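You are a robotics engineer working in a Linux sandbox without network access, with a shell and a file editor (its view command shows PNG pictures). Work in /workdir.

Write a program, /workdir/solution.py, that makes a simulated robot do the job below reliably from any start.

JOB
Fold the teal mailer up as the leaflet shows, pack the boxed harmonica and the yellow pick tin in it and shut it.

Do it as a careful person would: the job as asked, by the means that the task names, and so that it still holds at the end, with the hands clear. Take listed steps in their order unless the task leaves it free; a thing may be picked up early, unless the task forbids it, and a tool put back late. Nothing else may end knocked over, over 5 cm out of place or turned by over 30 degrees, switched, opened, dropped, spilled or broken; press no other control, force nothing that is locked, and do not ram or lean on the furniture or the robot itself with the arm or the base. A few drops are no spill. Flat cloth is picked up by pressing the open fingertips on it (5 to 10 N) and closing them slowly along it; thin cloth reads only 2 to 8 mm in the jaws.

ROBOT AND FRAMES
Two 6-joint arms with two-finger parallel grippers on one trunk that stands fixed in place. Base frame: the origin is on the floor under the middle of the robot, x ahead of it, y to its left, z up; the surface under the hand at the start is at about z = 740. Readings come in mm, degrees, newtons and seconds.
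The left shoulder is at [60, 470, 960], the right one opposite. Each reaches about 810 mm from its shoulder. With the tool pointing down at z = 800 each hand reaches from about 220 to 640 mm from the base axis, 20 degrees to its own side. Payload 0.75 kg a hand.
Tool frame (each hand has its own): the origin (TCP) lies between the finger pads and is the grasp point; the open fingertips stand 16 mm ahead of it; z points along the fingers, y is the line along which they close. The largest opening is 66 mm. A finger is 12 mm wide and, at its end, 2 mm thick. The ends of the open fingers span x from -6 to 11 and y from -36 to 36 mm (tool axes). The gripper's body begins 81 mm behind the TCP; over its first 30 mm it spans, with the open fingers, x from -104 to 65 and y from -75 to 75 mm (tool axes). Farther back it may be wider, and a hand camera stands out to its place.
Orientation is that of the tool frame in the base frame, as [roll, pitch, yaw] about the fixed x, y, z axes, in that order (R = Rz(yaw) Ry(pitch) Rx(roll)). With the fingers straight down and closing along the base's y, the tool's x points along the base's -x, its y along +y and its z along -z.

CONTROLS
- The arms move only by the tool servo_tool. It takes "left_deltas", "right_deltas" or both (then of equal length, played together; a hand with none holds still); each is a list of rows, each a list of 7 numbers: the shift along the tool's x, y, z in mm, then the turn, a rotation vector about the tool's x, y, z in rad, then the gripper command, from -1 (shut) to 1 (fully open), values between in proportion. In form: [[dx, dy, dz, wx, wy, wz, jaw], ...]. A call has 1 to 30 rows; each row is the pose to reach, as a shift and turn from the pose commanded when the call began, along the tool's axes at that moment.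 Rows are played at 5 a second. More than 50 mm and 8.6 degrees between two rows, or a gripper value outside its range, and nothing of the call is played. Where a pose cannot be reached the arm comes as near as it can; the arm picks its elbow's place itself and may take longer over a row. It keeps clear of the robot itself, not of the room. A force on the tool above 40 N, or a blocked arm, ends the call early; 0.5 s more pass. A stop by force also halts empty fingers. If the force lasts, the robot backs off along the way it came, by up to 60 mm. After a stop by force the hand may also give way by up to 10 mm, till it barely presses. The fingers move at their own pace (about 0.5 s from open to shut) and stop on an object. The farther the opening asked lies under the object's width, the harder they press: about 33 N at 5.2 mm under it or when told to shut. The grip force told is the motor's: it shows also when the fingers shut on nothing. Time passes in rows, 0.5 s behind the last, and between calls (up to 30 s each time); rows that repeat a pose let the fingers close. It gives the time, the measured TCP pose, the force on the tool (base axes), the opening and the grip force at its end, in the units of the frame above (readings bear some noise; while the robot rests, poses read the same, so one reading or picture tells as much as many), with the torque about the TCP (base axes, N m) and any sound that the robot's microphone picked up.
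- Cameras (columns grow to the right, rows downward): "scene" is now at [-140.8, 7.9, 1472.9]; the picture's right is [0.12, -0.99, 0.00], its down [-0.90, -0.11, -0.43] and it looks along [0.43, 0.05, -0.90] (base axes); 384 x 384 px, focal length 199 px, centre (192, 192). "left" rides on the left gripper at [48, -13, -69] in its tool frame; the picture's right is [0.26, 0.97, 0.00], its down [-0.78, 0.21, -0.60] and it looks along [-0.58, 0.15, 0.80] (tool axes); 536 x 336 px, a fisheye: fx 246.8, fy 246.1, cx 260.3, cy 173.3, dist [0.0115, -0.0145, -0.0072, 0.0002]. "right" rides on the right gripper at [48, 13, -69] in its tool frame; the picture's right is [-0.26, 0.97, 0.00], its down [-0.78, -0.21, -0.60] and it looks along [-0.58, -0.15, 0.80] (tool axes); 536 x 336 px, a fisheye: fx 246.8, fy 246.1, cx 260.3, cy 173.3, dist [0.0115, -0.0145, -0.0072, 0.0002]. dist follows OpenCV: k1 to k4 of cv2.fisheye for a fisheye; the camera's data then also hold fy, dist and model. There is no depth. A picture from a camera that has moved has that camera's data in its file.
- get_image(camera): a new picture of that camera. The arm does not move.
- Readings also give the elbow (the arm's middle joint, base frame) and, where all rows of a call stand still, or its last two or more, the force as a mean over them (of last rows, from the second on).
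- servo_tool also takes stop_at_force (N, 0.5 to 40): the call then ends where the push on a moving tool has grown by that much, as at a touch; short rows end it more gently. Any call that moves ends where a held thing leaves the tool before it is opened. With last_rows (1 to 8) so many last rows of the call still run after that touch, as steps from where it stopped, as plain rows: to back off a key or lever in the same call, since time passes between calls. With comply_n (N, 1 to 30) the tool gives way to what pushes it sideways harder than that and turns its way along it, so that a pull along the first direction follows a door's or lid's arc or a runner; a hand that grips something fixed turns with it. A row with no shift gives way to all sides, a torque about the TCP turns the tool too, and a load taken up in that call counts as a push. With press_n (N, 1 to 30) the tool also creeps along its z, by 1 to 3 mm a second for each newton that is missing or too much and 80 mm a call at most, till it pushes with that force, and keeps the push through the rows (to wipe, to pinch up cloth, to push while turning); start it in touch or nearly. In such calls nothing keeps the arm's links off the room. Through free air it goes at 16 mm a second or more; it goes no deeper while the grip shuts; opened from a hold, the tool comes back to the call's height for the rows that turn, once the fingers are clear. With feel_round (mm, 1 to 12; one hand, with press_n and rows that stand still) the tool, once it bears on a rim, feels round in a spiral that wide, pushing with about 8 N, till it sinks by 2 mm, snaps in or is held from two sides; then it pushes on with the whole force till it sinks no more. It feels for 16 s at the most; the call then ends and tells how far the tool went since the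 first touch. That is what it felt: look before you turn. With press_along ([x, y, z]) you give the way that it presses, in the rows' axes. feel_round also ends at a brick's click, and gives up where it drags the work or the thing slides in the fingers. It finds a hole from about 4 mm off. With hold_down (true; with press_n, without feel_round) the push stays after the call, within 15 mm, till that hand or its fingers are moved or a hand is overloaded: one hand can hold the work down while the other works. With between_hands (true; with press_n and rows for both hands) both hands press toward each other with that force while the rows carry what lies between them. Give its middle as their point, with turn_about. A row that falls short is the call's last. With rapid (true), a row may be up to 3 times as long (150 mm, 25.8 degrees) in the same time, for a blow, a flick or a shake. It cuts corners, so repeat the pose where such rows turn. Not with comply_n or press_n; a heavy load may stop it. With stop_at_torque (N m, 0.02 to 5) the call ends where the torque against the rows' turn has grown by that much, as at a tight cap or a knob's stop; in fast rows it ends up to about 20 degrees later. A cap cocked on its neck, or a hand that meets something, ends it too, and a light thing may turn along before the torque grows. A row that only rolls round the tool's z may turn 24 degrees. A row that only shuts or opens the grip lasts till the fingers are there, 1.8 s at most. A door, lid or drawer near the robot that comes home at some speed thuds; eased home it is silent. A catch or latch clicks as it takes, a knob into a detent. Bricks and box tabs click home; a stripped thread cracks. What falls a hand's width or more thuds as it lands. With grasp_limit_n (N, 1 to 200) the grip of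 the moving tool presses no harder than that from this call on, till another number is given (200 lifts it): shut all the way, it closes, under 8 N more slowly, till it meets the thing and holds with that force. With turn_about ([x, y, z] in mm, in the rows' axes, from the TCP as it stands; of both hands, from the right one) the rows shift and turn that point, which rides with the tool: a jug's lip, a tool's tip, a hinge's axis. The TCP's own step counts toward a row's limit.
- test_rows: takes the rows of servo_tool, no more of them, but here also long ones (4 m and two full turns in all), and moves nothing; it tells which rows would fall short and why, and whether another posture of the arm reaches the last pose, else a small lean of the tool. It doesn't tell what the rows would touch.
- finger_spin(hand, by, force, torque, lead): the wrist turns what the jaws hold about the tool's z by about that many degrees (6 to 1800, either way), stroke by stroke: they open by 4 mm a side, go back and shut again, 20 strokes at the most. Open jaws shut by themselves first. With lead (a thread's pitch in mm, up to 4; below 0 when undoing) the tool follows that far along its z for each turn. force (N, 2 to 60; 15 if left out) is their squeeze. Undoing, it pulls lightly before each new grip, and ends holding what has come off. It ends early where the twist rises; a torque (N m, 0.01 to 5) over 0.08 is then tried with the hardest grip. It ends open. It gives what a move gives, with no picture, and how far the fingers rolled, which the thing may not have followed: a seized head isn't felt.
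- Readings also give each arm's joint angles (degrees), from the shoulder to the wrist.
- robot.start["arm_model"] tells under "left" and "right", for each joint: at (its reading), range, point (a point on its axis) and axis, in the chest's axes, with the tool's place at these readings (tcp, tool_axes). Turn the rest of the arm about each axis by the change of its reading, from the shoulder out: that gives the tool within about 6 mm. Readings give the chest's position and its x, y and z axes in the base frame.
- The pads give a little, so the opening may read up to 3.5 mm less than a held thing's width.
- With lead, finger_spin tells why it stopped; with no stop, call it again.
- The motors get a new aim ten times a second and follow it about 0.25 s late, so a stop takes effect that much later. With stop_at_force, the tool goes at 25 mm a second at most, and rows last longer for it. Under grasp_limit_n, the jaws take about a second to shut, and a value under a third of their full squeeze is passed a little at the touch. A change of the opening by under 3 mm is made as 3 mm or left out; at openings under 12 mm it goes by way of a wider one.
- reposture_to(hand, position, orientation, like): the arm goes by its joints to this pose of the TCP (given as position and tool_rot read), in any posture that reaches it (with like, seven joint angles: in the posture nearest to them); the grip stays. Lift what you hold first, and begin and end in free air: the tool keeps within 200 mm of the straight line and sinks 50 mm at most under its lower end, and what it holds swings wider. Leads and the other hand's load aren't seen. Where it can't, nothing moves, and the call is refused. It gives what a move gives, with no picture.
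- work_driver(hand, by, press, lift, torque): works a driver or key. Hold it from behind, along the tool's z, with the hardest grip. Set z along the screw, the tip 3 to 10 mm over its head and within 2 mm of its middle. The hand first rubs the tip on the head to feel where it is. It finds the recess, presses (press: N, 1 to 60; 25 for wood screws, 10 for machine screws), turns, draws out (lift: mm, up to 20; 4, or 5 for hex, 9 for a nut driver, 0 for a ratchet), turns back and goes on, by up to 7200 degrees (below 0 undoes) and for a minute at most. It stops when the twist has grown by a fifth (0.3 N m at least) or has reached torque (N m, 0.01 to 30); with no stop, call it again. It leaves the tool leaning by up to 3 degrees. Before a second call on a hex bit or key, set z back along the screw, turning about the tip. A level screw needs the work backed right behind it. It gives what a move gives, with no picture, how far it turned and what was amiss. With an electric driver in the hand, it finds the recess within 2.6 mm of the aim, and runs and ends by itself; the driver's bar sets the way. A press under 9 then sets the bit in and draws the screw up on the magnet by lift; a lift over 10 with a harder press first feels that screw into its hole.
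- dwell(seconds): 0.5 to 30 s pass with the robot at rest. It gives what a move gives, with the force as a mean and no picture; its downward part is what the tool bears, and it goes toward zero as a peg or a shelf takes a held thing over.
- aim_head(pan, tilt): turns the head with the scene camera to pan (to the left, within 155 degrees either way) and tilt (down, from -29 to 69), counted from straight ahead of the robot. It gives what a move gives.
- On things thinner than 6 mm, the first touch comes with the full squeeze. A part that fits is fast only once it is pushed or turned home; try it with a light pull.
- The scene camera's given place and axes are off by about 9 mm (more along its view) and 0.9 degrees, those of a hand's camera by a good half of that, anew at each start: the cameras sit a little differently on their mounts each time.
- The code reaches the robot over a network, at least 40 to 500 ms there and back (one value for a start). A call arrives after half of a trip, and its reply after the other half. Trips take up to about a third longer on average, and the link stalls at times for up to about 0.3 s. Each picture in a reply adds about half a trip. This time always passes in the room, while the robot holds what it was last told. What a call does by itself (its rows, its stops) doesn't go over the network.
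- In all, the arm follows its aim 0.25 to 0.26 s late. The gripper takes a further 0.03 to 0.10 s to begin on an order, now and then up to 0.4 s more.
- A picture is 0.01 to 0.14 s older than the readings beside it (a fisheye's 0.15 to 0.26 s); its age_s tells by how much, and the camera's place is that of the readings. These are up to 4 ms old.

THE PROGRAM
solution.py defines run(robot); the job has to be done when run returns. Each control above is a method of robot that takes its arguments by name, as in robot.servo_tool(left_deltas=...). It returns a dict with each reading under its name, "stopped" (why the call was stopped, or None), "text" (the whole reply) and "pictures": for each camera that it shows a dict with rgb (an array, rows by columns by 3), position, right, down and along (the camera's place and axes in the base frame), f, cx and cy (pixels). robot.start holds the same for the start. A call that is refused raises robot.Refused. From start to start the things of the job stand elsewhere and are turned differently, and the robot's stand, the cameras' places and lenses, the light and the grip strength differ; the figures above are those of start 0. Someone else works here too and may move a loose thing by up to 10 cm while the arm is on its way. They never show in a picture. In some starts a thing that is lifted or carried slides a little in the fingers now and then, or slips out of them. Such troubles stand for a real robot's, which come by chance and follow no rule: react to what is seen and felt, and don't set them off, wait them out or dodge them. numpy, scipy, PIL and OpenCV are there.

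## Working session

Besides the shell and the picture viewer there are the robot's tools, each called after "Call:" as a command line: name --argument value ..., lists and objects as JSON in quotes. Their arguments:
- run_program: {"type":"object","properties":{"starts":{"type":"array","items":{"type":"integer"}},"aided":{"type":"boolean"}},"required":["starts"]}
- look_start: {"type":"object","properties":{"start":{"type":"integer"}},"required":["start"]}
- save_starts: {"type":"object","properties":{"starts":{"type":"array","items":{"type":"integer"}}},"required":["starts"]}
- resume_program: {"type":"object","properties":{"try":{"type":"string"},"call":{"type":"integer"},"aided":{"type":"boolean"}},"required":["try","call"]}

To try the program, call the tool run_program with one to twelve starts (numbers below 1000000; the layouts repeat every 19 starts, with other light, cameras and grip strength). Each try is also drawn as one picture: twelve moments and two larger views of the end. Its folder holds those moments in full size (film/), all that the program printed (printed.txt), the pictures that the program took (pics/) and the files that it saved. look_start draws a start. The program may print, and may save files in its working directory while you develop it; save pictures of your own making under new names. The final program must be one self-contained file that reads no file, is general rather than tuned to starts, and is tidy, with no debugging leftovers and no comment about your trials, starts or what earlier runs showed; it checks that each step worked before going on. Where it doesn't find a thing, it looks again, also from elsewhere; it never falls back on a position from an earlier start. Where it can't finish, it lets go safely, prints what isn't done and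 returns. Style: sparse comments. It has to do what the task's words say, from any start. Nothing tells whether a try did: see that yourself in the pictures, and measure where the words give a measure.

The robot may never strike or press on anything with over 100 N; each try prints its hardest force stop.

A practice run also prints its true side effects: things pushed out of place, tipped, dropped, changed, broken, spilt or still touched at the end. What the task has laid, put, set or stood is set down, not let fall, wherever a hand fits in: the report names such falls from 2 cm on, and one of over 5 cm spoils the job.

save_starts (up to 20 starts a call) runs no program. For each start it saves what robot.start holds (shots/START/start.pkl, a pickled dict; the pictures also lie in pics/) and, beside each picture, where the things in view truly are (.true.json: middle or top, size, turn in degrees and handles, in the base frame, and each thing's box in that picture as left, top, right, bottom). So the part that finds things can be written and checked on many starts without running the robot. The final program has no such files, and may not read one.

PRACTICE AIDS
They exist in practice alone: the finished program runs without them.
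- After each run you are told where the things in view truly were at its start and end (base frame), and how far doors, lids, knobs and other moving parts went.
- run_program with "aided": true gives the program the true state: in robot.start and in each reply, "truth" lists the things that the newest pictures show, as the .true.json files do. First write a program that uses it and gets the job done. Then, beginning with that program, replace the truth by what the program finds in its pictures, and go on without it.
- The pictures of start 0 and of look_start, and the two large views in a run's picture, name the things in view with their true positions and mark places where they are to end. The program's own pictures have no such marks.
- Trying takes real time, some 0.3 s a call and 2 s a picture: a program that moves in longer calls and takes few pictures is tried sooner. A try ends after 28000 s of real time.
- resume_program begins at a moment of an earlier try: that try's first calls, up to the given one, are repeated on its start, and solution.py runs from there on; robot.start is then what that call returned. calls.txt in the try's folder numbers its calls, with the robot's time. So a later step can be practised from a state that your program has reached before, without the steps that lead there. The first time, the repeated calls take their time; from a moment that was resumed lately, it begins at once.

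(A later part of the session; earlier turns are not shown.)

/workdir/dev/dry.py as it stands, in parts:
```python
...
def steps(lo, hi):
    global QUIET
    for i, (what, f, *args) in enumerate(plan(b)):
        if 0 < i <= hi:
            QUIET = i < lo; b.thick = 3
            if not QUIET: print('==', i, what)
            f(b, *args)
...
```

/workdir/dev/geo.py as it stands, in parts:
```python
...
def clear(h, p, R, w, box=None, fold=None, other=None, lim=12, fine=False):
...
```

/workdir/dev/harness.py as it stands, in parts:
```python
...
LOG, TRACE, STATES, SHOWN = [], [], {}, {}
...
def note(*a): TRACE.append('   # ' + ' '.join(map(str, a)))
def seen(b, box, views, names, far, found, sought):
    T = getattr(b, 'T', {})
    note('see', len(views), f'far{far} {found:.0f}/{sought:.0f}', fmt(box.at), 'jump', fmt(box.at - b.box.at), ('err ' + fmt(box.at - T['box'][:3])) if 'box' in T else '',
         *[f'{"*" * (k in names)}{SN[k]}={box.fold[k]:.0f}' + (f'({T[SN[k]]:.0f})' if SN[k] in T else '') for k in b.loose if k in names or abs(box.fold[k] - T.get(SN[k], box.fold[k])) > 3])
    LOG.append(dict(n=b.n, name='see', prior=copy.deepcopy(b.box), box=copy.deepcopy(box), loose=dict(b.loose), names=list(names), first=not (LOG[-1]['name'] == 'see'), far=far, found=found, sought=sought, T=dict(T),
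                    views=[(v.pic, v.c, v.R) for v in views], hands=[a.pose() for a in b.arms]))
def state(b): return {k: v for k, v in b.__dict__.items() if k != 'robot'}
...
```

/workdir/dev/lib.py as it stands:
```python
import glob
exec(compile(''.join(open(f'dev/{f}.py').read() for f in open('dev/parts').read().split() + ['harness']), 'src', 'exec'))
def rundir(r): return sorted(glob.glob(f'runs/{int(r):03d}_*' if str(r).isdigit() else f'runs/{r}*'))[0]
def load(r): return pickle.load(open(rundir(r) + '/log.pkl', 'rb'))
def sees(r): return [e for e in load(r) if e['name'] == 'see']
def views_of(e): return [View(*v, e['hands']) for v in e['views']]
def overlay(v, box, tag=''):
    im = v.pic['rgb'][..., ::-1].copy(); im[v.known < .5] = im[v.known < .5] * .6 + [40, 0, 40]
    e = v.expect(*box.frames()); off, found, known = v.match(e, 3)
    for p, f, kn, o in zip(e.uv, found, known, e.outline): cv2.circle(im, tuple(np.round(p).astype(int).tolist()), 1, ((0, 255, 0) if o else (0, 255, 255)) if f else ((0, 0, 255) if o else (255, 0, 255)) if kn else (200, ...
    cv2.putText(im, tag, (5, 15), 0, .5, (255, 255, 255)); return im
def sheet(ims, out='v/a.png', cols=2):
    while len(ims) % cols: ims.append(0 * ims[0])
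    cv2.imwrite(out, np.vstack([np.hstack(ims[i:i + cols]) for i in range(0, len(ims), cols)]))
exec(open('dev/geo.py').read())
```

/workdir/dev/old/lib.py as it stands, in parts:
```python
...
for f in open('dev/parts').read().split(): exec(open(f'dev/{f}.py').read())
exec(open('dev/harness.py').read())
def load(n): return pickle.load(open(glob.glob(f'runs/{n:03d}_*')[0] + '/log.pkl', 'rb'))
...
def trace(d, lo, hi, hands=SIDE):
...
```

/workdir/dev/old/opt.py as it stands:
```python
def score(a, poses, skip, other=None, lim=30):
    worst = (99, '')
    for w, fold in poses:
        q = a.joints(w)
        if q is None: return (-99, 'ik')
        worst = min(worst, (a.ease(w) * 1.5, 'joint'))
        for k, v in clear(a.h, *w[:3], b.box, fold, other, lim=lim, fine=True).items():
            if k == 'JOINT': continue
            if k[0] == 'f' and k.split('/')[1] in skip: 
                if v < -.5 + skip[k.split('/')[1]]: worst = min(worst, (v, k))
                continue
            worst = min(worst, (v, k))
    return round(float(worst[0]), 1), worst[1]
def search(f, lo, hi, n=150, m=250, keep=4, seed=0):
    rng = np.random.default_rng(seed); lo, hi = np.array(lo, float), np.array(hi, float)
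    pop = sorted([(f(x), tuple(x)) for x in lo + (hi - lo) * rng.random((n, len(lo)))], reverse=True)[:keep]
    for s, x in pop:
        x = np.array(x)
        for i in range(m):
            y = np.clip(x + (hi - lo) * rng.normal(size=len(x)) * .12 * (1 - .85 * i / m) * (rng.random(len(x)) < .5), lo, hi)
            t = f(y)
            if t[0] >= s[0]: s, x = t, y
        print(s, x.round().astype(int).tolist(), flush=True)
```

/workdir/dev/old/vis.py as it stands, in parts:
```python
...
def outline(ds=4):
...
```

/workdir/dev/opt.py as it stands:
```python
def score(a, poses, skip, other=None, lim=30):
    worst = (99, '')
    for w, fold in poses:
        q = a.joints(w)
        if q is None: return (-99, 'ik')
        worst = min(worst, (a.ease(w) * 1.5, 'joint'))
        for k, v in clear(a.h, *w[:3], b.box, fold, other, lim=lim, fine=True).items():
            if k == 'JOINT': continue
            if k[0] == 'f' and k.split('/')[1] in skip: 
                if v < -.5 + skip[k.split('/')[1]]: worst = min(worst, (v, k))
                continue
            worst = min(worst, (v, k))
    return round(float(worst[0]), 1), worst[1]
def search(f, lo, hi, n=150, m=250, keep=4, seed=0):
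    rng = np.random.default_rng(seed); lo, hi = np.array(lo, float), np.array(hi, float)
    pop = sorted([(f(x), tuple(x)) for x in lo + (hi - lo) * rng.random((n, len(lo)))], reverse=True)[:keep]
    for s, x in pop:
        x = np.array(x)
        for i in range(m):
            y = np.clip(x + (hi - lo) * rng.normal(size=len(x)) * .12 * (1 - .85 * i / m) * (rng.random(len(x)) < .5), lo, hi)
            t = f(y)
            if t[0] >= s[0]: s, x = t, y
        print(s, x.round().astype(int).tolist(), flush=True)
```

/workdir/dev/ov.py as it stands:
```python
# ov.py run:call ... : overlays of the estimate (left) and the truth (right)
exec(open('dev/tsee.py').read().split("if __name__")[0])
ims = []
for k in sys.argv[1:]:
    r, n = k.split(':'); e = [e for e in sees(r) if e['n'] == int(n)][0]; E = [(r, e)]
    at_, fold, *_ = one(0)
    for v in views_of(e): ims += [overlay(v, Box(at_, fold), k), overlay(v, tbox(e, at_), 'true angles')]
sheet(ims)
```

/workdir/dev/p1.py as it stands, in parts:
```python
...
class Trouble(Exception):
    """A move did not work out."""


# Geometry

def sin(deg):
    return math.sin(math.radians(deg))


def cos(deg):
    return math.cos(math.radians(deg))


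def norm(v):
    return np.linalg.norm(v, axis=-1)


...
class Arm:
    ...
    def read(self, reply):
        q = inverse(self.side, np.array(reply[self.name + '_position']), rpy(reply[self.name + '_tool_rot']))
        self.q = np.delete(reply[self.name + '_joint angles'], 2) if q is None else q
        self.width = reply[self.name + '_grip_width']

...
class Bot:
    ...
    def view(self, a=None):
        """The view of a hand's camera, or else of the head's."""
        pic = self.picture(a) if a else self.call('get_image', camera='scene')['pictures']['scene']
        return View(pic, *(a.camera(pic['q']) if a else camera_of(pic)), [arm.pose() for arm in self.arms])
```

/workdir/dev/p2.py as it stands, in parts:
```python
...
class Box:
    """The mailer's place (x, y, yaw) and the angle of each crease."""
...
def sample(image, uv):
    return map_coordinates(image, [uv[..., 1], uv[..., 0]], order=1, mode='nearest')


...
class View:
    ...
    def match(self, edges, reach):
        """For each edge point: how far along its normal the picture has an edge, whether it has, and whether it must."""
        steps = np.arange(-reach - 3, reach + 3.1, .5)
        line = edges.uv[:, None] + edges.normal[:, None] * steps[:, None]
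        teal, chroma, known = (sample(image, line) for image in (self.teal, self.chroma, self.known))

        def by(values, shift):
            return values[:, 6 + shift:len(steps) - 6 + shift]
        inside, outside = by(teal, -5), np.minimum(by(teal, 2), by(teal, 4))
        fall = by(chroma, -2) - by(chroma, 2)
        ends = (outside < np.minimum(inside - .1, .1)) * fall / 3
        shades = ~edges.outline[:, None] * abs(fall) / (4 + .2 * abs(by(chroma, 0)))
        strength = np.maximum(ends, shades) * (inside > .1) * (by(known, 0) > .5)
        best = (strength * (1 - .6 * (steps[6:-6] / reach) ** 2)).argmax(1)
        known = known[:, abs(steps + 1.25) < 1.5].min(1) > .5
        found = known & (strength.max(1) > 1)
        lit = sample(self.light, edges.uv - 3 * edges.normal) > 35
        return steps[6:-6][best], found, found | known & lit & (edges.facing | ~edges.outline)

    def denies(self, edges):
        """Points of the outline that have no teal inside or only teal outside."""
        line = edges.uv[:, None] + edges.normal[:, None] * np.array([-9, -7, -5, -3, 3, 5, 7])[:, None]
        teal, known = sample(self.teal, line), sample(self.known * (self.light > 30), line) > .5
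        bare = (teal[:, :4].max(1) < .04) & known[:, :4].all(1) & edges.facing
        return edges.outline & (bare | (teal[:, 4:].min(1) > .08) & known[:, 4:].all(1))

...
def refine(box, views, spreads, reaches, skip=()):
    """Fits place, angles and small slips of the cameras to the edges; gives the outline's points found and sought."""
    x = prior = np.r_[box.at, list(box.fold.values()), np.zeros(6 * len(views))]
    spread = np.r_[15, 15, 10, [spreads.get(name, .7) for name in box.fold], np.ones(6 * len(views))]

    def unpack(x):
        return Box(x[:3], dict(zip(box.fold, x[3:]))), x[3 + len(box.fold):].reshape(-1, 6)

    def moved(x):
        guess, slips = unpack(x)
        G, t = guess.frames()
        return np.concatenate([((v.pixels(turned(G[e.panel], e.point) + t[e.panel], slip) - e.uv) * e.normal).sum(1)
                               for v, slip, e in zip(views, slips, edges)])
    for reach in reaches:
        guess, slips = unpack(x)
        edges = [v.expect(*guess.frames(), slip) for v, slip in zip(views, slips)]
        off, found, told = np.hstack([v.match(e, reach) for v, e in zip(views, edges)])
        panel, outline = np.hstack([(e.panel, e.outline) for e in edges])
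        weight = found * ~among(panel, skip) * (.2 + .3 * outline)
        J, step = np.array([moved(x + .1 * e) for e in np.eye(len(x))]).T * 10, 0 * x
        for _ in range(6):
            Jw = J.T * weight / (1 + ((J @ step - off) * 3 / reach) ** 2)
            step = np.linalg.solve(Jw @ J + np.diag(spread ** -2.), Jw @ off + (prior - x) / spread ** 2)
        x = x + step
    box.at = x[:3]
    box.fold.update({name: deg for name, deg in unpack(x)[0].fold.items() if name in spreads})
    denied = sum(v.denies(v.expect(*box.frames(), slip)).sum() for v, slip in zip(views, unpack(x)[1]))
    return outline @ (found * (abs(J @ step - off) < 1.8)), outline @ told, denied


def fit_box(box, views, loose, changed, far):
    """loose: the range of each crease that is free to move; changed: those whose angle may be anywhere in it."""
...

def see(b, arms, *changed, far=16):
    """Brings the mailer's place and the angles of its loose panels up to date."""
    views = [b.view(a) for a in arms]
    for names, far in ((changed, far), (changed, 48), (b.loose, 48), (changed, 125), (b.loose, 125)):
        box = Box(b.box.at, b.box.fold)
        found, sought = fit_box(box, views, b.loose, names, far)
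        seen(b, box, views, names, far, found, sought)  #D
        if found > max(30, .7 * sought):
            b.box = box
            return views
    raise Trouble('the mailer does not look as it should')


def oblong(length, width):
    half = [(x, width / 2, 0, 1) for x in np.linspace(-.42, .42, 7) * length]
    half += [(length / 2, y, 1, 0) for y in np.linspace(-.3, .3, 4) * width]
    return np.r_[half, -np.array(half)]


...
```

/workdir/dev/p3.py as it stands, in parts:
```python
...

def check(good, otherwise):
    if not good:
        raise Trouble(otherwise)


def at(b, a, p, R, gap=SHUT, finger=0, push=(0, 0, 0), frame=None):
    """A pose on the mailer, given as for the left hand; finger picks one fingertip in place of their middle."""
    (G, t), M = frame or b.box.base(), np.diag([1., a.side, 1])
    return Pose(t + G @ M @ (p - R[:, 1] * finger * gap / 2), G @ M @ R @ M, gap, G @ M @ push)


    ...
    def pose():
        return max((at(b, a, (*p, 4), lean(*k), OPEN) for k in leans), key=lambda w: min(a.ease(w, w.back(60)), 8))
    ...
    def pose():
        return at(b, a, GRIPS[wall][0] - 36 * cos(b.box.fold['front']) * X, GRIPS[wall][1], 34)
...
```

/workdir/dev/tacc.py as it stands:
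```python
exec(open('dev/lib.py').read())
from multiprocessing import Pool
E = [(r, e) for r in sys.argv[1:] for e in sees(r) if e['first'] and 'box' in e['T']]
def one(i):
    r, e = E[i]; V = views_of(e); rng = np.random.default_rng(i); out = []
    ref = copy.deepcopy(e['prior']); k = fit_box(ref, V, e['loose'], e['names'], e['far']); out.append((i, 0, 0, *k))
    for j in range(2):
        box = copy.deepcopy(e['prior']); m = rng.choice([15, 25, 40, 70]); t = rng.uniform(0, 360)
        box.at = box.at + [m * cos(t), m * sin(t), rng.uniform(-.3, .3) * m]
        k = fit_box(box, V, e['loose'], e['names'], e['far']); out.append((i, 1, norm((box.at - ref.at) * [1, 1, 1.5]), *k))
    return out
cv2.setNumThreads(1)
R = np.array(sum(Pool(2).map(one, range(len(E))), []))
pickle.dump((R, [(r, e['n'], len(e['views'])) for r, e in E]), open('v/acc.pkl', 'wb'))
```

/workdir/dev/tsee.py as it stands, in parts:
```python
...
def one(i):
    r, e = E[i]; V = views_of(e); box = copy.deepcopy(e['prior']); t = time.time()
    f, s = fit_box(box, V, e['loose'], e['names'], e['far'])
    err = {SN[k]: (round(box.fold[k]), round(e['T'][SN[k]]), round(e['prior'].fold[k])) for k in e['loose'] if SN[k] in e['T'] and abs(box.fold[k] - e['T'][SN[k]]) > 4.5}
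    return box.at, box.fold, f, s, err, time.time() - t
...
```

```bash
cd /workdir && time python3 dev/tacc.py 058_start14 058_start10 058_start8 058_start1 055_start3 2>&1 | tail -3; python3 - <<'EOF'
import pickle, numpy as np
R, N = pickle.load(open('v/acc.pkl', 'rb'))
i, pert, d, f, s, w = R.T
print('own', (pert==0).sum(), 'wrong fits', (d>6).sum())
print('true looks with most denials')
for k in sorted(np.flatnonzero(pert==0), key=lambda k: -w[k]/(f[k]+1))[:22]: print(N[int(i[k])], int(f[k]), int(s[k]), int(w[k]), round(w[k]/(f[k]+1),2))
print('wrong fits with least denials')
for k in sorted(np.flatnonzero(d>6), key=lambda k: w[k]/(f[k]+1))[:25]: print(N[int(i[k])], round(d[k]), int(f[k]), int(s[k]), int(w[k]), round(w[k]/(f[k]+1),2), round(f[k]/(s[k]+.1),2))
print('wrong fits with best ratio', np.sort((f/(s+.1))[d>6])[::-1][:15].round(2))
print('true with least found', np.sort(f[pert==0])[:15])
EOF
```

```text
own 252 wrong fits 173
true looks with most denials
('058_start8', 304, 1) 34 54 9 0.26
('058_start8', 284, 1) 34 55 8 0.23
('058_start8', 98, 2) 147 182 31 0.21
('058_start14', 62, 2) 174 214 36 0.21
('058_start1', 59, 1) 110 134 22 0.2
('055_start3', 46, 1) 113 139 22 0.19
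('058_start14', 47, 2) 177 209 32 0.18
('058_start8', 44, 2) 162 197 27 0.17
('058_start1', 47, 2) 181 214 29 0.16
('058_start8', 56, 1) 101 124 16 0.16
('058_start10', 48, 2) 194 230 30 0.15
('058_start14', 75, 1) 110 128 17 0.15
('058_start8', 34, 2) 157 184 24 0.15
('058_start10', 61, 1) 125 147 17 0.13
('058_start1', 268, 1) 130 179 15 0.11
('058_start10', 35, 2) 212 240 24 0.11
('058_start14', 34, 2) 135 157 15 0.11
('058_start1', 331, 1) 110 165 12 0.11
('058_start1', 257, 1) 132 173 14 0.11
('058_start1', 292, 1) 104 161 11 0.1
('058_start1', 367, 1) 105 155 11 0.1
('058_start1', 438, 1) 108 159 11 0.1
wrong fits with least denials
('058_start8', 114, 1) 18 36 56 0 0.0 0.64
('058_start8', 200, 2) 7 309 483 9 0.03 0.64
('058_start14', 247, 2) 7 429 525 17 0.04 0.82
('058_start14', 504, 1) 6 109 150 5 0.05 0.73
('055_start3', 69, 2) 9 290 560 18 0.06 0.52
('058_start1', 119, 1) 10 74 100 9 0.12 0.74
('055_start3', 51, 1) 8 75 101 11 0.14 0.74
('058_start10', 469, 1) 14 77 92 12 0.15 0.84
('058_start10', 91, 1) 7 79 118 14 0.18 0.67
('058_start1', 257, 1) 6 88 183 18 0.2 0.48
('058_start10', 449, 1) 13 66 93 14 0.21 0.71
('058_start8', 202, 1) 9 69 101 15 0.21 0.68
('058_start8', 66, 1) 8 50 84 12 0.24 0.59
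('055_start3', 147, 1) 17 114 161 28 0.24 0.71
('058_start14', 177, 1) 6 112 151 28 0.25 0.74
('058_start10', 196, 1) 10 94 145 24 0.25 0.65
('058_start10', 188, 1) 21 92 141 24 0.26 0.65
('058_start8', 157, 2) 11 224 497 61 0.27 0.45
('058_start14', 112, 1) 10 87 132 24 0.27 0.66
('058_start1', 307, 2) 12 163 325 46 0.28 0.5
('058_start8', 109, 1) 6 58 140 17 0.29 0.41
('058_start1', 119, 1) 21 71 107 21 0.29 0.66
('055_start3', 306, 1) 9 102 159 32 0.31 0.64
('058_start1', 243, 1) 8 47 77 15 0.31 0.61
('055_start3', 479, 2) 26 166 312 55 0.33 0.53
wrong fits with best ratio [0.84 0.82 0.82 0.74 0.74 0.74 0.73 0.71 0.71 0.68 0.67 0.66 0.66 0.65
 0.65]
true with least found [34. 34. 38. 55. 66. 69. 70. 70. 71. 71. 73. 76. 77. 78. 80.]
real	2m5.306s
user	4m1.838s
sys	0m0.710s
```

```bash
cd /workdir && grep -E '# (see|cal|mount)' runs/058_start8/trace.txt | awk '{printf "%s %s %s %s|", $3,$4,$5,$10}' | cut -c1-1700; echo; grep -E '# (cal|mount)' runs/058_start*/trace.txt | cut -c1-230; python3 dev/ov.py 058_start8:282 058_start8:98; python3 -c "
import cv2; im=cv2.imread('/workdir/v/a.png'); cv2.imwrite('/workdir/v/a.png', cv2.vconcat([cv2.hconcat([im[i*672:i*672+336,:536], im[i*672+336:i*672+672,:536]]) for i in range(2)]))"
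```

```text
left 1.0 [-5.4 |right 1.0 [ |14 1.0 [288. -24.5|2 far16 157/184 8,3,1|2 far16 523/534 10,5,0|2 far16 162/197 7,4,0|2 far16 524/538 9,5,1|1 far0 101/124 5,5,1|1 far0 70/71 8,4,1|1 far8 73/76 8,3,0|2 far16 509/539 11,5,1|2 far16 507/533 11,5,1|2 far16 147/182 7,5,1|2 far16 513/535 11,5,0|1 far0 121/140 5,5,1|1 far0 38/55 9,3,0|1 far48 38/54 9,3,0|2 far16 515/544 10,5,0|1 far0 141/147 7,7,0|1 far0 115/127 13,2,-1|1 far8 120/131 12,3,0|2 far16 412/485 10,7,0|2 far16 411/490 10,7,0|1 far0 88/101 17,6,-1|1 far16 145/148 7,6,0|1 far16 153/157 8,6,0|2 far16 397/487 9,7,1|1 far0 78/87 9,4,1|1 far16 86/136 11,3,1|1 far48 102/140 11,6,0|1 far16 103/142 10,6,0|1 far16 134/154 10,3,0|1 far16 144/165 10,4,0|1 far16 161/181 10,3,0|1 far16 157/171 10,2,0|2 far16 330/414 11,9,1|1 far0 34/55 9,4,0|1 far48 47/81 21,2,-1|1 far48 33/56 9,4,1|1 far125 44/70 21,5,-3|1 far125 32/68 12,3,2|2 far16 327/419 11,8,1|2 far16 330/408 11,9,1|1 far0 34/54 9,4,0|1 far48 48/74 21,5,-3|1 far48 34/47 9,4,1|1 far16 99/134 7,4,0|1 far16 134/173 9,3,1|1 far16 85/134 8,4,0|1 far48 84/133 8,4,0|1 far48 86/134 8,4,0|1 far125 85/135 8,4,0|1 far125 85/134 8,4,0|2 far16 200/299 11,7,1|2 far48 196/289 11,8,2|2 far48 196/289 11,8,2|2 far125 201/299 11,7,1|2 far125 201/299 11,7,1|2 far16 207/310 11,8,2|2 far48 207/309 11,8,2|2 far48 207/309 11,8,2|2 far125 213/316 11,8,2|2 far125 213/316 11,8,2|2 far16 206/319 12,9,1|2 far48 206/319 12,9,1|2 far48 206/319 12,9,1|2 far125 206/320 12,9,1|2 far125 206/320 12,9,1|

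runs/058_start1/trace.txt:   # mount left 0.99 [ 2.7 -2.9 -0.9]
runs/058_start1/trace.txt:   # mount right 1.0 [-7.3  0.9  8.9]
runs/058_start1/trace.txt:   # cal 14 0.74 [312. -32.   9.] [298.  -36.2   8.6  -0.1   0.3  -0.4  -0.5   1.1  -0.4   0.1   0.5   1.6   1.    0.4  -0.9  -1.8  -0.2   1.9  -0.1  -0.5   1.4]
runs/058_start10/trace.txt:   # mount left 1.0 [-4.5 -4.6 -2.2]
runs/058_start10/trace.txt:   # mount right 1.0 [ 5.7  3.8 -8.2]
runs/058_start10/trace.txt:   # cal 14 0.53 [296.  72. -27.] [328.3  65.7 -28.4  -0.2   0.3  -0.8   1.6  -0.1   0.3  -0.    3.    0.3  -0.6   0.1  -0.6   0.9   0.3  -2.4   0.   -3.   -1.4]
runs/058_start14/trace.txt:   # mount left 1.0 [-2.4 -5.  -0.3]
runs/058_start14/trace.txt:   # mount right 1.0 [ 4.3  3.  -6.8]
runs/058_start14/trace.txt:   # cal 14 0.49 [244. -12.   0.] [243.4  -2.9   0.4  -1.3   0.3  -1.5   3.1   2.5   1.3   0.1   1.5  -1.6   0.8   0.3  -0.4  -1.5  -0.7  -0.5  -0.1  -1.5   1.1]
runs/058_start8/trace.txt:   # mount left 1.0 [-5.4  2.3  0.8]
runs/058_start8/trace.txt:   # mount right 1.0 [ 1.1  0.3 -2.8]
runs/058_start8/trace.txt:   # cal 14 1.0 [288. -20. -27.] [272.9 -18.5 -24.5  -0.1   0.4  -1.3  -1.5   0.7   1.7   0.    1.3  -1.7   0.1   0.3  -0.2   2.1  -3.5   2.8  -0.   -1.3   4.9]Traceback (most recent call last):
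  File "/workdir/dev/ov.py", line 6, in <module>
    at_, fold, *_ = one(0)
                    ~~~^^^
  File "<string>", line 10, in one
ValueError: too many values to unpack (expected 2)
Traceback (most recent call last):
  File "<string>", line 2, in <module>
    import cv2; im=cv2.imread('/workdir/v/a.png'); cv2.imwrite('/workdir/v/a.png', cv2.vconcat([cv2.hconcat([im[i*672:i*672+336,:536], im[i*672+336:i*672+672,:536]]) for i in range(2)]))
                                                                                   ~~~~~~~~~~~^^^^^^^^^^^^^^^^^^^^^^^^^^^^^^^^^^^^^^^^^^^^^^^^^^^^^^^^^^^^^^^^^^^^^^^^^^^^^^^^^^^^^^^^^^^
cv2.error: OpenCV(4.12.0) /io/opencv/modules/core/src/matrix_operations.cpp:109: error: (-215:Assertion failed) src[i].dims <= 2 && src[i].cols == src[0].cols && src[i].type() == src[0].type() in function 'vconcat'
```

View /workdir/v/a.png

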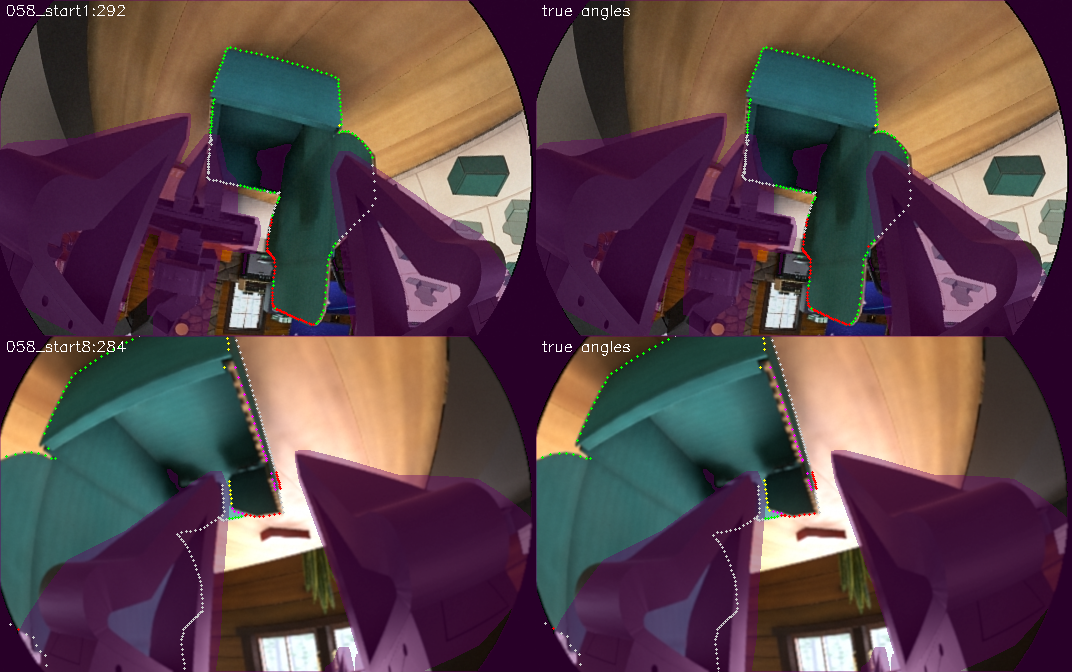

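```bash
cd /workdir && sed -i 's/f, s = fit_box/f, s, _ = fit_box/' dev/tsee.py && cat > dev/ov.py <<'EOF'
# ov.py run:call ... : overlays of the estimate
exec(open('dev/tsee.py').read().split("if __name__")[0])
ims = []
for k in sys.argv[1:]:
    r, n = k.split(':'); e = [e for e in sees(r) if e['n'] == int(n)][0]; E = [(r, e)]
    at_, fold, *_ = one(0)
    for v in views_of(e): ims += [overlay(v, Box(at_, fold), k)]
sheet(ims)
EOF
python3 - <<'EOF'
exec(open('/workdir/dev/lib.py').read())
print([(e['n'], len(e['views']), round(e['found']), round(e['sought'])) for e in sees('058_start8') if e['first'] and e['n']>270])
EOF
python3 dev/ov.py 058_start8:282 058_start8:98 058_start8:361
```

```text
[(276, 1, 157, 171), (282, 2, 330, 414), (284, 1, 34, 55), (299, 2, 327, 419), (302, 2, 330, 408), (304, 1, 34, 54), (312, 1, 99, 134), (324, 1, 134, 173), (346, 1, 85, 134), (361, 2, 200, 299), (376, 2, 207, 310), (391, 2, 206, 319)]
```

View /workdir/v/a.png

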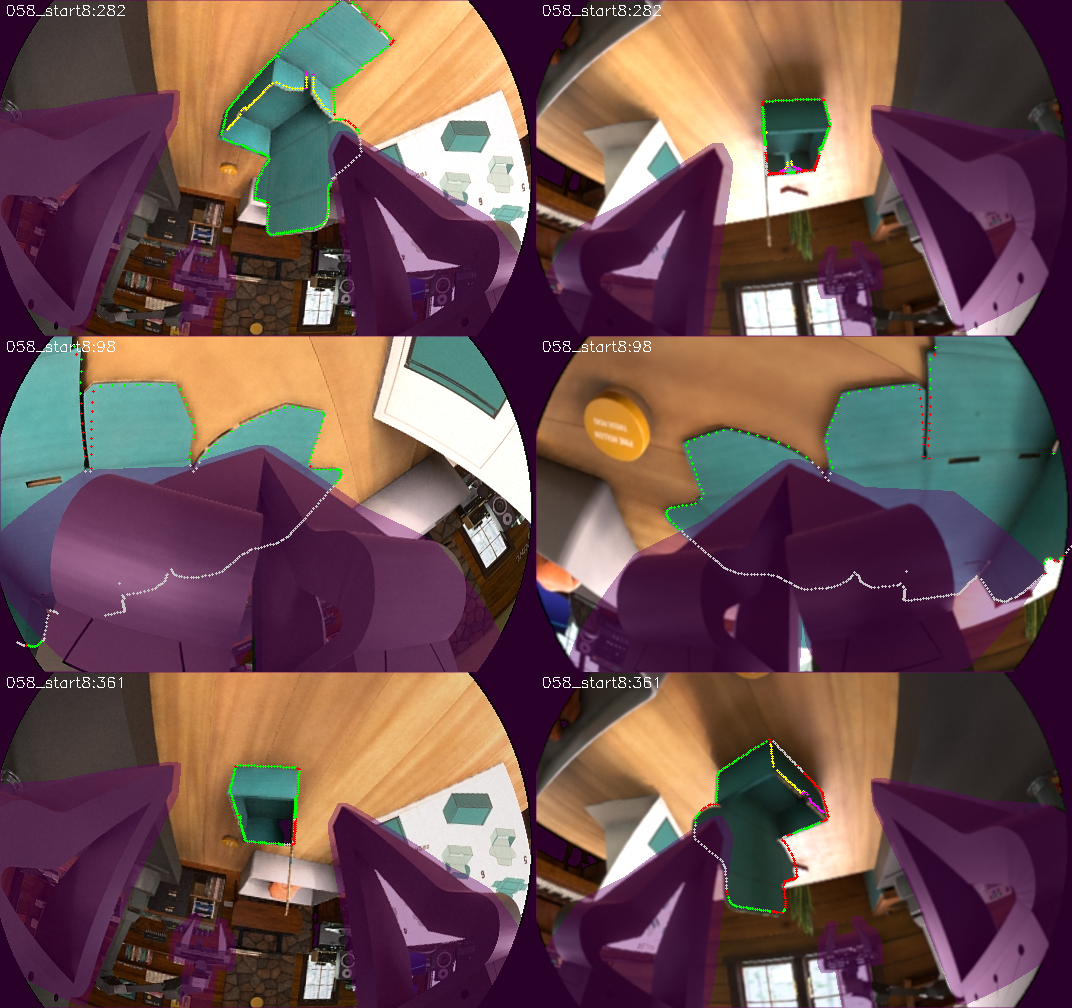

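```bash
cd /workdir && python3 - <<'EOF'
s = open('dev/p2.py').read()
old = s[s.index("def see(b, arms"):s.index("def oblong(")]
new = '''def best_fit(b, views, changed, far):
    """Searches ever more widely until a fit is clearly right, or else takes the best one if it is fair."""
    fits = []
    for names, far in ((changed, far), (changed, 48), (b.loose, 48), (changed, 125), (b.loose, 125)):
        box = Box(b.box.at, b.box.fold)
        found, sought, denied = fit_box(box, views, b.loose, names, far)
        seen(b, box, views, names, far, found, sought, denied)  #D
        if found > max(50, .86 * sought):
            return box
        fair = found > max(25, .5 * sought, 3.3 * denied)
        fits.append((found - denied - .3 * (sought - found) - 15 * bool(fits), fair, box))
    _, fair, box = max(fits, key=lambda fit: fit[0])
    check(fair, 'the mailer does not look as it should')
    return box


def see(b, arms, *changed, far=16):
    """Brings the mailer's place and the angles of its loose panels up to date."""
    views = [b.view(a) for a in arms]
    b.box = best_fit(b, views, changed, far)
    return views


'''
s = s.replace(old, new)
s = s.replace('''gives the outline's points found and sought."""''', '''counts outline points found, sought, denied."""''')
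open('dev/p2.py', 'w').write(s)
s = open('dev/p3.py').read()
old = s[s.index("def check(good"):s.index("def at(b, a")]
s = s.replace(old, '')
open('dev/p3.py', 'w').write(s)
s = open('dev/p1.py').read()
s = s.replace('''    """A move did not work out."""

''', '''    """A move did not work out."""


''' + old.rstrip() + '\n\n')
open('dev/p1.py', 'w').write(s)
s = open('dev/harness.py').read()
s = s.replace("def seen(b, box, views, names, far, found, sought):", "def seen(b, box, views, names, far, found, sought, denied):").replace("{found:.0f}/{sought:.0f}'", "{found:.0f}/{sought:.0f}-{denied}'")
s = s.replace("""views=[(v.pic, v.c, v.R) for v in views], hands""", """views=[(v.pic, v.c, v.R) for v in views] if LOG[-1]['name'] != 'see' else None, hands""")
open('dev/harness.py', 'w').write(s)
EOF
sed -i "s/^def sees(r): return \[e for e in load(r) if e\['name'\] == 'see'\]/def sees(r): return [e for e in load(r) if e['name'] == 'see' and e['first']]/" dev/lib.py
cat > dev/tacc.py <<'EOF'
exec(open('dev/lib.py').read())
from multiprocessing import Pool
E = [(r, e) for r in sys.argv[2:] for e in sees(r) if 'box' in e['T']]
PERT = int(sys.argv[1])
K = []
def seen(b, box, views, names, far, *k): K.append((box.at, *k))
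def one(i):
    r, e = E[i]; V = views_of(e); rng = np.random.default_rng(i); out = []
    for j in range(1 + PERT):
        b = types.SimpleNamespace(box=copy.deepcopy(e['prior']), loose=e['loose']); K.clear()
        m = rng.choice([15, 25, 40, 70, 100]) * j; t = rng.uniform(0, 360)
        b.box.at = b.box.at + [m * cos(t), m * sin(t), rng.uniform(-.25, .25) * m]
        try: box = best_fit(b, V, e['names'], e['far'])
        except Trouble: box = None
        if j == 0: ref = K[0][0]
        d = norm((box.at - ref) * [1, 1, 1.5]) if box else -1
        if d > 6 or (d < 0 and (j == 0 or len(V) == 2)): print('PERT' if j else 'TRUE', r, e['n'], len(V), 'moved', m, 'off', round(d), [(round(norm((k[0] - ref) * [1, 1, 1.5])), *map(round, k[1:])) for k in K], flush=True)
        out.append((j, d, len(K)))
    return out
cv2.setNumThreads(1)
R = np.array(sum(Pool(2).map(one, range(len(E)), 4), []))
for j in range(1 + PERT): k = R[R[:, 0] == j]; print(j, len(k), 'rejected', (k[:, 1] < 0).sum(), 'wrong', (k[:, 1] > 6).sum(), 'searches', k[:, 2].mean().round(1))
EOF
time python3 dev/tacc.py 1 058_start14 058_start8 058_start1 2>&1 | cut -c1-200
```

```text
PERT 058_start14 252 1 moved 100 off 15 [(101, 5, 70, 59), (59, 28, 114, 73), (84, 24, 95, 49), (15, 71, 104, 21), (84, 24, 95, 49)]
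TRUE 058_start8 284 1 moved 0 off 13 [(0, 34, 55, 8), (12, 47, 81, 2), (0, 33, 56, 8), (13, 44, 70, 1), (4, 32, 68, 22)]
PERT 058_start8 284 1 moved 15 off 13 [(10, 30, 55, 16), (13, 45, 70, 1), (0, 34, 49, 7), (12, 47, 81, 1), (3, 32, 57, 10)]
TRUE 058_start8 304 1 moved 0 off 13 [(0, 34, 54, 9), (13, 48, 74, 1), (1, 34, 47, 8), (13, 49, 70, 2), (1, 34, 54, 9)]
PERT 058_start8 304 1 moved 25 off 13 [(4, 33, 72, 20), (12, 47, 71, 1), (1, 34, 55, 9), (13, 48, 70, 2), (0, 35, 61, 2)]
PERT 058_start1 214 1 moved 100 off 8 [(111, 16, 126, 113), (8, 155, 201, 20), (100, 9, 124, 125), (3, 130, 177, 42), (102, 17, 111, 131)]
PERT 058_start1 422 1 moved 40 off 12 [(34, 14, 54, 14), (12, 76, 87, 1)]
0 140 rejected 0 wrong 2 searches 2.0
1 140 rejected 3 wrong 5 searches 2.8
real	2m25.662s
user	4m40.034s
sys	0m7.599s
```

```bash
cd /workdir && python3 dev/tsee.py 058_start8 058_start1 058_start14 058_start10 | tail -1; python3 - <<'EOF'
s = open('dev/p2.py').read()
old = s[s.index("        steps = np.arange(-reach - 3, reach + 3.1, .5)"):s.index("    def denies(")]
new = '''        steps = np.arange(-reach - 4.5, reach + 4.6, .5)
        line = edges.uv[:, None] + edges.normal[:, None] * steps[:, None]
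        teal, chroma, light, known = (sample(image, line) for image in (self.teal, self.chroma, self.light, self.known))

        def by(values, shift):
            return values[..., 9 + shift:len(steps) - 9 + shift]
        inside, outside = np.maximum(by(teal, -5), by(teal, -9)), np.minimum(by(teal, 2), by(teal, 4))
        fall, glare = by(chroma, -2) - by(chroma, 2), by(light, 2) - by(light, -2)
        ends = (outside < np.minimum(inside - .07, .1)) * np.maximum(fall / 3, glare / 30)
        shades = ~edges.outline[:, None] * (by(teal, -5) > .1) * abs(fall) / (4 + .2 * abs(by(chroma, 0)))
        strength = np.maximum(ends, shades) * (inside > .08) * (by(known, 0) > .5)
        best = (strength * (1 - .6 * (by(steps, 0) / reach) ** 2)).argmax(1)
        known = known[:, abs(steps + 1.25) < 1.5].min(1) > .5
        found = known & (strength.max(1) > 1)
        lit = sample(self.light, edges.uv - 3 * edges.normal) > 35
        return by(steps, 0)[best], found, found | known & lit & (edges.facing | ~edges.outline)

'''
s = s.replace(old, new)
open('dev/p2.py', 'w').write(s)
EOF
python3 dev/tsee.py 058_start8 058_start1 058_start14 058_start10 | cut -c1-150
```

```text
45 of 189 time 0.3
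058_start8 56 1 105/124 -4,0,0 {}
058_start8 79 2 531/537 1,1,0 {'Lfe': (-5, 0, -14), 'Rfe': (-13, 0, -14)}
058_start8 109 1 123/139 -4,0,0 {}
058_start8 114 1 81/85 -1,-4,0 {}
058_start8 162 1 101/108 7,0,-1 {'Lfe': (-3, -15, -11)}
058_start8 248 1 156/167 1,-1,-1 {'Rfe': (80, 86, 79), 'Lbe': (86, 81, 84)}
058_start8 256 1 167/183 0,-2,0 {'Rfe': (80, 86, 80)}
058_start8 284 1 43/62 0,-1,0 {}
058_start8 302 2 351/410 0,3,1 {'Lfe': (82, 87, 83)}
058_start8 304 1 49/66 0,-1,0 {}
058_start1 96 1 121/124 1,0,0 {'Lfe': (-8, -13, -10)}
058_start1 114 2 530/549 1,-1,0 {'Rfe': (-6, -13, -12)}
058_start1 117 2 530/547 1,-1,0 {'Rfe': (-3, -13, -6)}
058_start1 119 1 78/85 0,-1,0 {'Rfe': (-3, -13, -3)}
058_start1 129 1 146/148 1,1,0 {'Rfe': (-3, -13, -3)}
058_start1 151 1 166/169 1,1,0 {'Rfe': (-3, -13, -3)}
058_start1 214 1 211/218 -2,-1,0 {'Lbe': (91, 86, 90)}
058_start1 235 1 170/171 -1,0,0 {'Lbe': (91, 86, 91)}
058_start1 268 1 160/185 0,1,0 {'Lfe': (81, 86, 79), 'Lbe': (85, 90, 86)}
058_start14 117 1 118/120 3,0,0 {'Lfe': (-7, -13, -10)}
058_start14 122 1 116/118 2,0,0 {'Lfe': (-5, -13, -7)}
058_start14 140 2 541/550 0,-1,0 {'Rfe': (-6, -13, -12)}
058_start14 143 2 543/550 0,-1,0 {'Rfe': (-3, -13, -6)}
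058_start14 145 1 108/114 0,-1,0 {'Rfe': (-3, -13, -3)}
058_start14 155 1 140/142 0,1,0 {'Rfe': (-3, -13, -3)}
058_start14 177 1 164/167 0,1,0 {'Rfe': (-3, -13, -3)}
058_start14 214 1 147/148 0,0,0 {'Rfe': (86, 90, 87)}
058_start14 219 1 154/159 0,1,0 {'Lbe': (90, 85, 89)}
058_start14 232 1 156/159 0,0,0 {'Lbe': (90, 85, 90), 'Rt': (9, 0, 12)}
058_start14 301 1 166/167 0,0,0 {'Lbe': (90, 85, 89)}
058_start10 243 1 164/170 1,-1,0 {'Lbe': (89, 85, 88)}
058_start10 251 1 184/191 0,-1,0 {'Rfe': (81, 86, 82), 'Lbe': (90, 85, 89)}
058_start10 273 1 171/171 0,0,0 {'Lbe': (90, 85, 90)}
33 of 189 time 0.3
```

```bash
cd /workdir && cat > dev/tr.sh <<'EOF'
# tr.sh run from to : trace lines between two calls
awk -v a=$2 -v b=$3 '/^[0-9]/{n=$1} n>=a && n<=b' runs/$1/trace.txt | grep -v ' pic [a-z]*$' | sed -E "s/TEXT //; s/'stops so far[^']*',? ?//; s/\[\]//; s/; the commanded pose.*//; s/ \(the readings.*//; s/ (harm|tin)=[^ ]*/${4:+&}/g" | cut -c1-190
EOF
bash dev/tr.sh 058_start14 214 232 1; echo; bash dev/tr.sh 058_start10 88 100; echo; bash dev/tr.sh 058_start8 56 80
```

```text
   # see 1 far16 147/148 389,17,15 jump 0,2,2 err 2,-1,0 *Rfe=86(90) *B=71(71) Lbe=89(85) *Rbe=81(83)
== 5 raise, roll and lock the right side wall (after call 214)
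215 take:956 r9:-136,-283,239 e2,-2,-1 w65.8
216 take:963 l15:-24,71,38 e0,-1,0 w1.8 box=389/45/-19/1/0
217 take:966 l3:-54,18,38 e0,-1,0 w1.8
218 lock_side:1228 r15:-20,-162,137 e0,-2,-3 w65.8
   # see 1 far16 153/159 390,45,-19 jump -2,-1,-1 err 1,0,0 Rfe=87(90) *B=71(71) Lbe=90(85)
220 raise_side:1167 r16:-15,-217,75 e0,2,-1 w65.8
221 raise_side:1168 l5:-53,26,48 e0,0,-1 w1.8 F=87 box=390/51/-20/5/4
222 raise_side:1169 r3:-15,-209,37 e0,2,-2 w65.8 box=389/51/-20/6/4
223 settle:342 r1:-15,-209,39 e0,2,0 w65.8
224 settle:342 r1:-15,-209,41 e0,2,1 w65.8
225 settle:342 r1:-15,-210,40 e0,1,1 w65.8
226 raise_side:1170 r5:-12,-180,34 e3,-6,-4 w66.0 box=397/59/-19/5/4
227 raise_side:1171 l7:-51,19,39 e2,0,1 w1.8 r7:-17,-168,60 e-2,0,0 w65.8 F=90 box=390/45/-19/1/0
228 raise_side:1172 r29:-17,-48,109 e-2,-1,1 w44.7
229 raise_side:1173 r14:-14,-170,94 e1,0,1 w44.7
230 raise_side:1174 r3:-15,-186,146 e0,-1,-1 w44.7
231 lock_side:1231 r15:-21,-160,140 e-1,0,0 w65.8
   # see 1 far16 154/159 392,45,-19 jump 2,0,0 err 2,0,0 *B=72(72) Lbe=90(85) *Ro=-1(1) Rt=9(0)
   # TROUBLE the side wall does not stay up

88 pin:929 l7:71,53,8 e1,3,4 w65.6 box=334/24/-47/0/0
89 hover:899 r30:141,-160,132 w65.9
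90 hover:899 r21:86,-122,68 e0,0,-2 w65.9
   # see 1 far0 121/130 339,21,-48 jump 2,-3,0 err 5,-3,-1
92 pry:1029 r3:85,-115,28 e-1,0,-2 w65.9 box=334/23/-47/0/0
93 settle:342 r1:85,-114,29 e-1,2,0 w65.9
94 pry:1030 r9:88,-106,26 e2,1,2 w65.9 box=335/24/-47/0/0
95 pry:1032 r22:89,-87,60 e3,14,12 w65.9 Rbe=3 box=336/25/-47/0/0
96 pry:1033 r8:85,-122,70 e-1,0,1 w65.9
   # see 1 far8 130/133 340,23,-47 jump 1,1,0 err 4,-2,0 Rfe=-11(-14) *Rbe=3(3)
98 pry:1029 r3:85,-116,30 e-1,0,0 w65.9
99 pry:1030 r9:87,-112,26 e1,-5,1 w65.9 ['stopped in row 6 (right hand): the force on the tool passed its limit at 40 N
   # TROUBLE stopped in row 6 (right hand): the force on the tool passed its limit at 40 N
100 retreat:1493 l3:69,54,9 e1,0,0 w65.9 

   # see 1 far0 101/124 317,12,-44 jump -4,0,0 err 5,5,1
57 pin:928 r4:27,4,17 e-1,1,4 w65.8
58 settle:342 r1:27,4,14 e-1,1,1 w65.8
59 pin:929 r7:25,5,6 e1,2,2 w66.0 box=312/7/-45/0/0
60 hover:899 l17:-97,30,52 e-1,0,-3 w65.8
   # see 1 far0 70/71 320,11,-44 jump 3,-1,0 err 8,4,1
62 pry:1029 l3:-90,31,14 e-1,1,-1 w65.8
63 pry:1030 l9:-80,31,11 e0,1,1 w66.1
64 pry:1032 l22:-71,31,40 e1,1,0 w66.0 F=27 box=314/4/-45/0/0
65 pry:1033 l8:-95,30,54 e1,0,-1 w65.8 F=8
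   # see 1 far8 73/76 322,7,-45 jump 1,-3,0 err 8,3,0 *F=7(8)
67 raise_front:1055 l3:-90,31,13 e-2,1,0 w65.8
68 settle:342 l1:-88,31,13 e0,1,0 w65.8
69 raise_front:1056 l28:-69,29,40 e-29,-1,-21 w66.1 F=35 Rfe=-4
70 raise_front:1057 l30:-9,62,41 w24.8 F=104 Rfe=0 box=329/-6/-53/0/0
71 raise_front:1057 l30:0,62,34 w24.7 F=125
72 raise_front:1057 l1:0,63,34 e-1,-7,3 w24.7
73 raise_front:1058 l17:-58,71,52 e1,1,-1 w24.1 F=66
74 raise_front:1059 l5:-75,124,125 e0,3,0 w24.0
75 unpin:934 r9:37,4,60 e-1,0,0 w65.8 box=327/-4/-53/1/0
76 unpin:935 r27:214,-205,241 e-1,1,1 w65.8
77 survey:918 l11:-191,209,239 e1,2,-1 w65.8 r11:213,-206,240 e-1,0,0 w65.8
   # see 2 far16 509/539 338,1,-52 jump 16,-6,-8 err 11,5,1 *F=65(66) Lfe=-6(0) Rfe=-13(-0)
   # TROUBLE the front wall does not stay up
80 retreat:1493 l3:-231,173,237 e2,2,-2 w65.8
```

```bash
cd /workdir && for r in 058_start1 058_start10 058_start14 058_start8 055_start3 055_start14; do echo $r; awk '/== 1/,/== 3/' runs/$r/trace.txt | grep -E '^[0-9]+ (pry|raise_front)' | grep -E ' (F|[LR]be)=' | sed -E 's/^([0-9]+) ([a-z_]+):[0-9]+ [^ ]+ (e[^ ]+)?.* ((F|[LR]be)=[-0-9]+).*/\1 \3 \4/' | tr '\n' ';'; echo; done; python3 - <<'EOF'
exec(open('dev/lib.py').read())
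L = load('058_start10')
for e in L:
    if e['name']=='servo_tool' and e['n'] in (92,94,98,99):
        r=e['r']; print(e['n'], r['right_joint angles'], r['right_ft_force'], r.get('right_mean force'), r['right_torque'], r['right_position'])
        if e['n'] in (94,99): print(np.array(e['kw']['right_deltas'])[:, :6] * [1,1,1,57,57,57])
EOF
```

```text
058_start1
68 e3,0,2 F=28;69 e1,0,-1 F=8;72 e-8,3,-5 F=62;73  F=136;74  F=147;76 e1,2,1 F=86;94 e2,-13,17 Lbe=49;95 e0,-1,1 Lbe=22;
058_start10
70 e3,2,2 F=29;71 e0,-1,-1 F=9;74 e-6,-1,-4 F=68;75  F=137;76  F=148;78 e1,0,-1 F=87;95 e3,14,12 Rbe=3;127 e5,13,8 Rbe=23;128 e4,16,11 Rbe=54;129 e0,1,-1 Rbe=24;
058_start14
83 e16,0,13 F=6;89 e9,-1,7 F=42;90 e1,1,0 F=17;93 e-7,1,-3 F=64;94  F=135;95  F=147;97 e0,0,-1 F=86;114 e3,-3,3 Lbe=1;115 e4,-16,11 Lbe=4;119 e3,-11,5 Lbe=21;120 e4,-14,9 Lbe=52;121 e-2,-2,-1 Lbe=24;
058_start8
64 e1,1,0 F=27;65 e1,0,-1 F=8;69 e-29,-1,-21 F=35;70  F=104;71  F=125;73 e1,1,-1 F=66;116 e-2,1,-3 F=70;117  F=138;118  F=148;120 e0,-1,0 F=87;137 e3,6,9 Rbe=38;138 e0,2,1 Rbe=19;
055_start3
54 e5,-4,2 F=29;55 e-1,0,-1 F=9;59 e-4,0,-4 F=68;60  F=138;61  F=147;63 e0,0,-1 F=87;81 e3,-14,9 Lbe=3;88 e5,-11,5 Lbe=20;89 e5,-13,10 Lbe=52;90 e-1,-1,0 Lbe=23;
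055_start14
64 e5,-1,4 F=30;65 e2,0,1 F=10;68 e-13,2,-9 F=57;69  F=136;70  F=147;72 e2,1,0 F=86;88 e5,-16,12 Lbe=5;92 e5,-13,7 Lbe=23;93 e5,-13,9 Lbe=51;94 e-1,-1,-1 Lbe=23;
92 [37.6, 30.8, 0.0, 129.0, 107.9, 41.0, 152.4] [-4.8, -2.5, 4.8] None [-0.19, 0.02, -0.08] [299.2, -128.3, 777.9]
94 [37.3, 31.9, 0.0, 127.3, 108.1, 41.2, 153.2] [-7.9, -14.1, -0.8] None [-0.4, 0.54, 0.17] [308.5, -124.1, 776.5]
[[  5.1   7.1   6.6  -0.8   0.    0.5]
 [  6.9  10.7   8.9  -1.1   0.1   0.6]
 [  8.7   6.2   9.8  -1.    0.1   1. ]
 [ 11.2   0.5  10.7  -0.4   0.3   1.1]
 [ 13.7  -5.2  11.6   0.1   0.5   1.2]
 [ 13.7  -5.2  11.6   0.1   0.5   1.2]
 [ 13.7  -5.2  11.6   0.1   0.5   1.2]
 [  8.8 -19.8   8.5   2.1   0.5  -0.1]
 [  8.5 -25.    7.8   2.9   0.5  -0.1]]
98 [37.3, 30.7, 0.0, 128.6, 106.9, 41.2, 153.1] [-4.8, -3.7, 5.9] None [-0.01, 0.09, -0.01] [301.6, -127.8, 780.1]
99 [36.8, 31.9, 0.0, 127.2, 105.7, 41.7, 154.8] [3.7, 1.3, -1.0] None [-0.12, 0.15, -0.01] [305.6, -126.0, 776.2]
[[  1.9   3.6   2.3  -0.3   0.1   0.1]
 [  4.1   7.4   4.7  -0.7   0.2   0.2]
 [  5.9   2.9   5.5  -0.6   0.2   0.6]
 [  8.4  -2.8   6.4  -0.    0.5   0.8]
 [ 10.8  -8.5   7.2   0.5   0.7   0.9]
 [ 10.8  -8.5   7.2   0.5   0.7   0.9]
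 [ 10.8  -8.5   7.2   0.5   0.7   0.9]
 [  5.8 -23.2   3.9   2.5   0.6  -0.4]
 [  5.4 -28.3   3.2   3.3   0.7  -0.5]]
```

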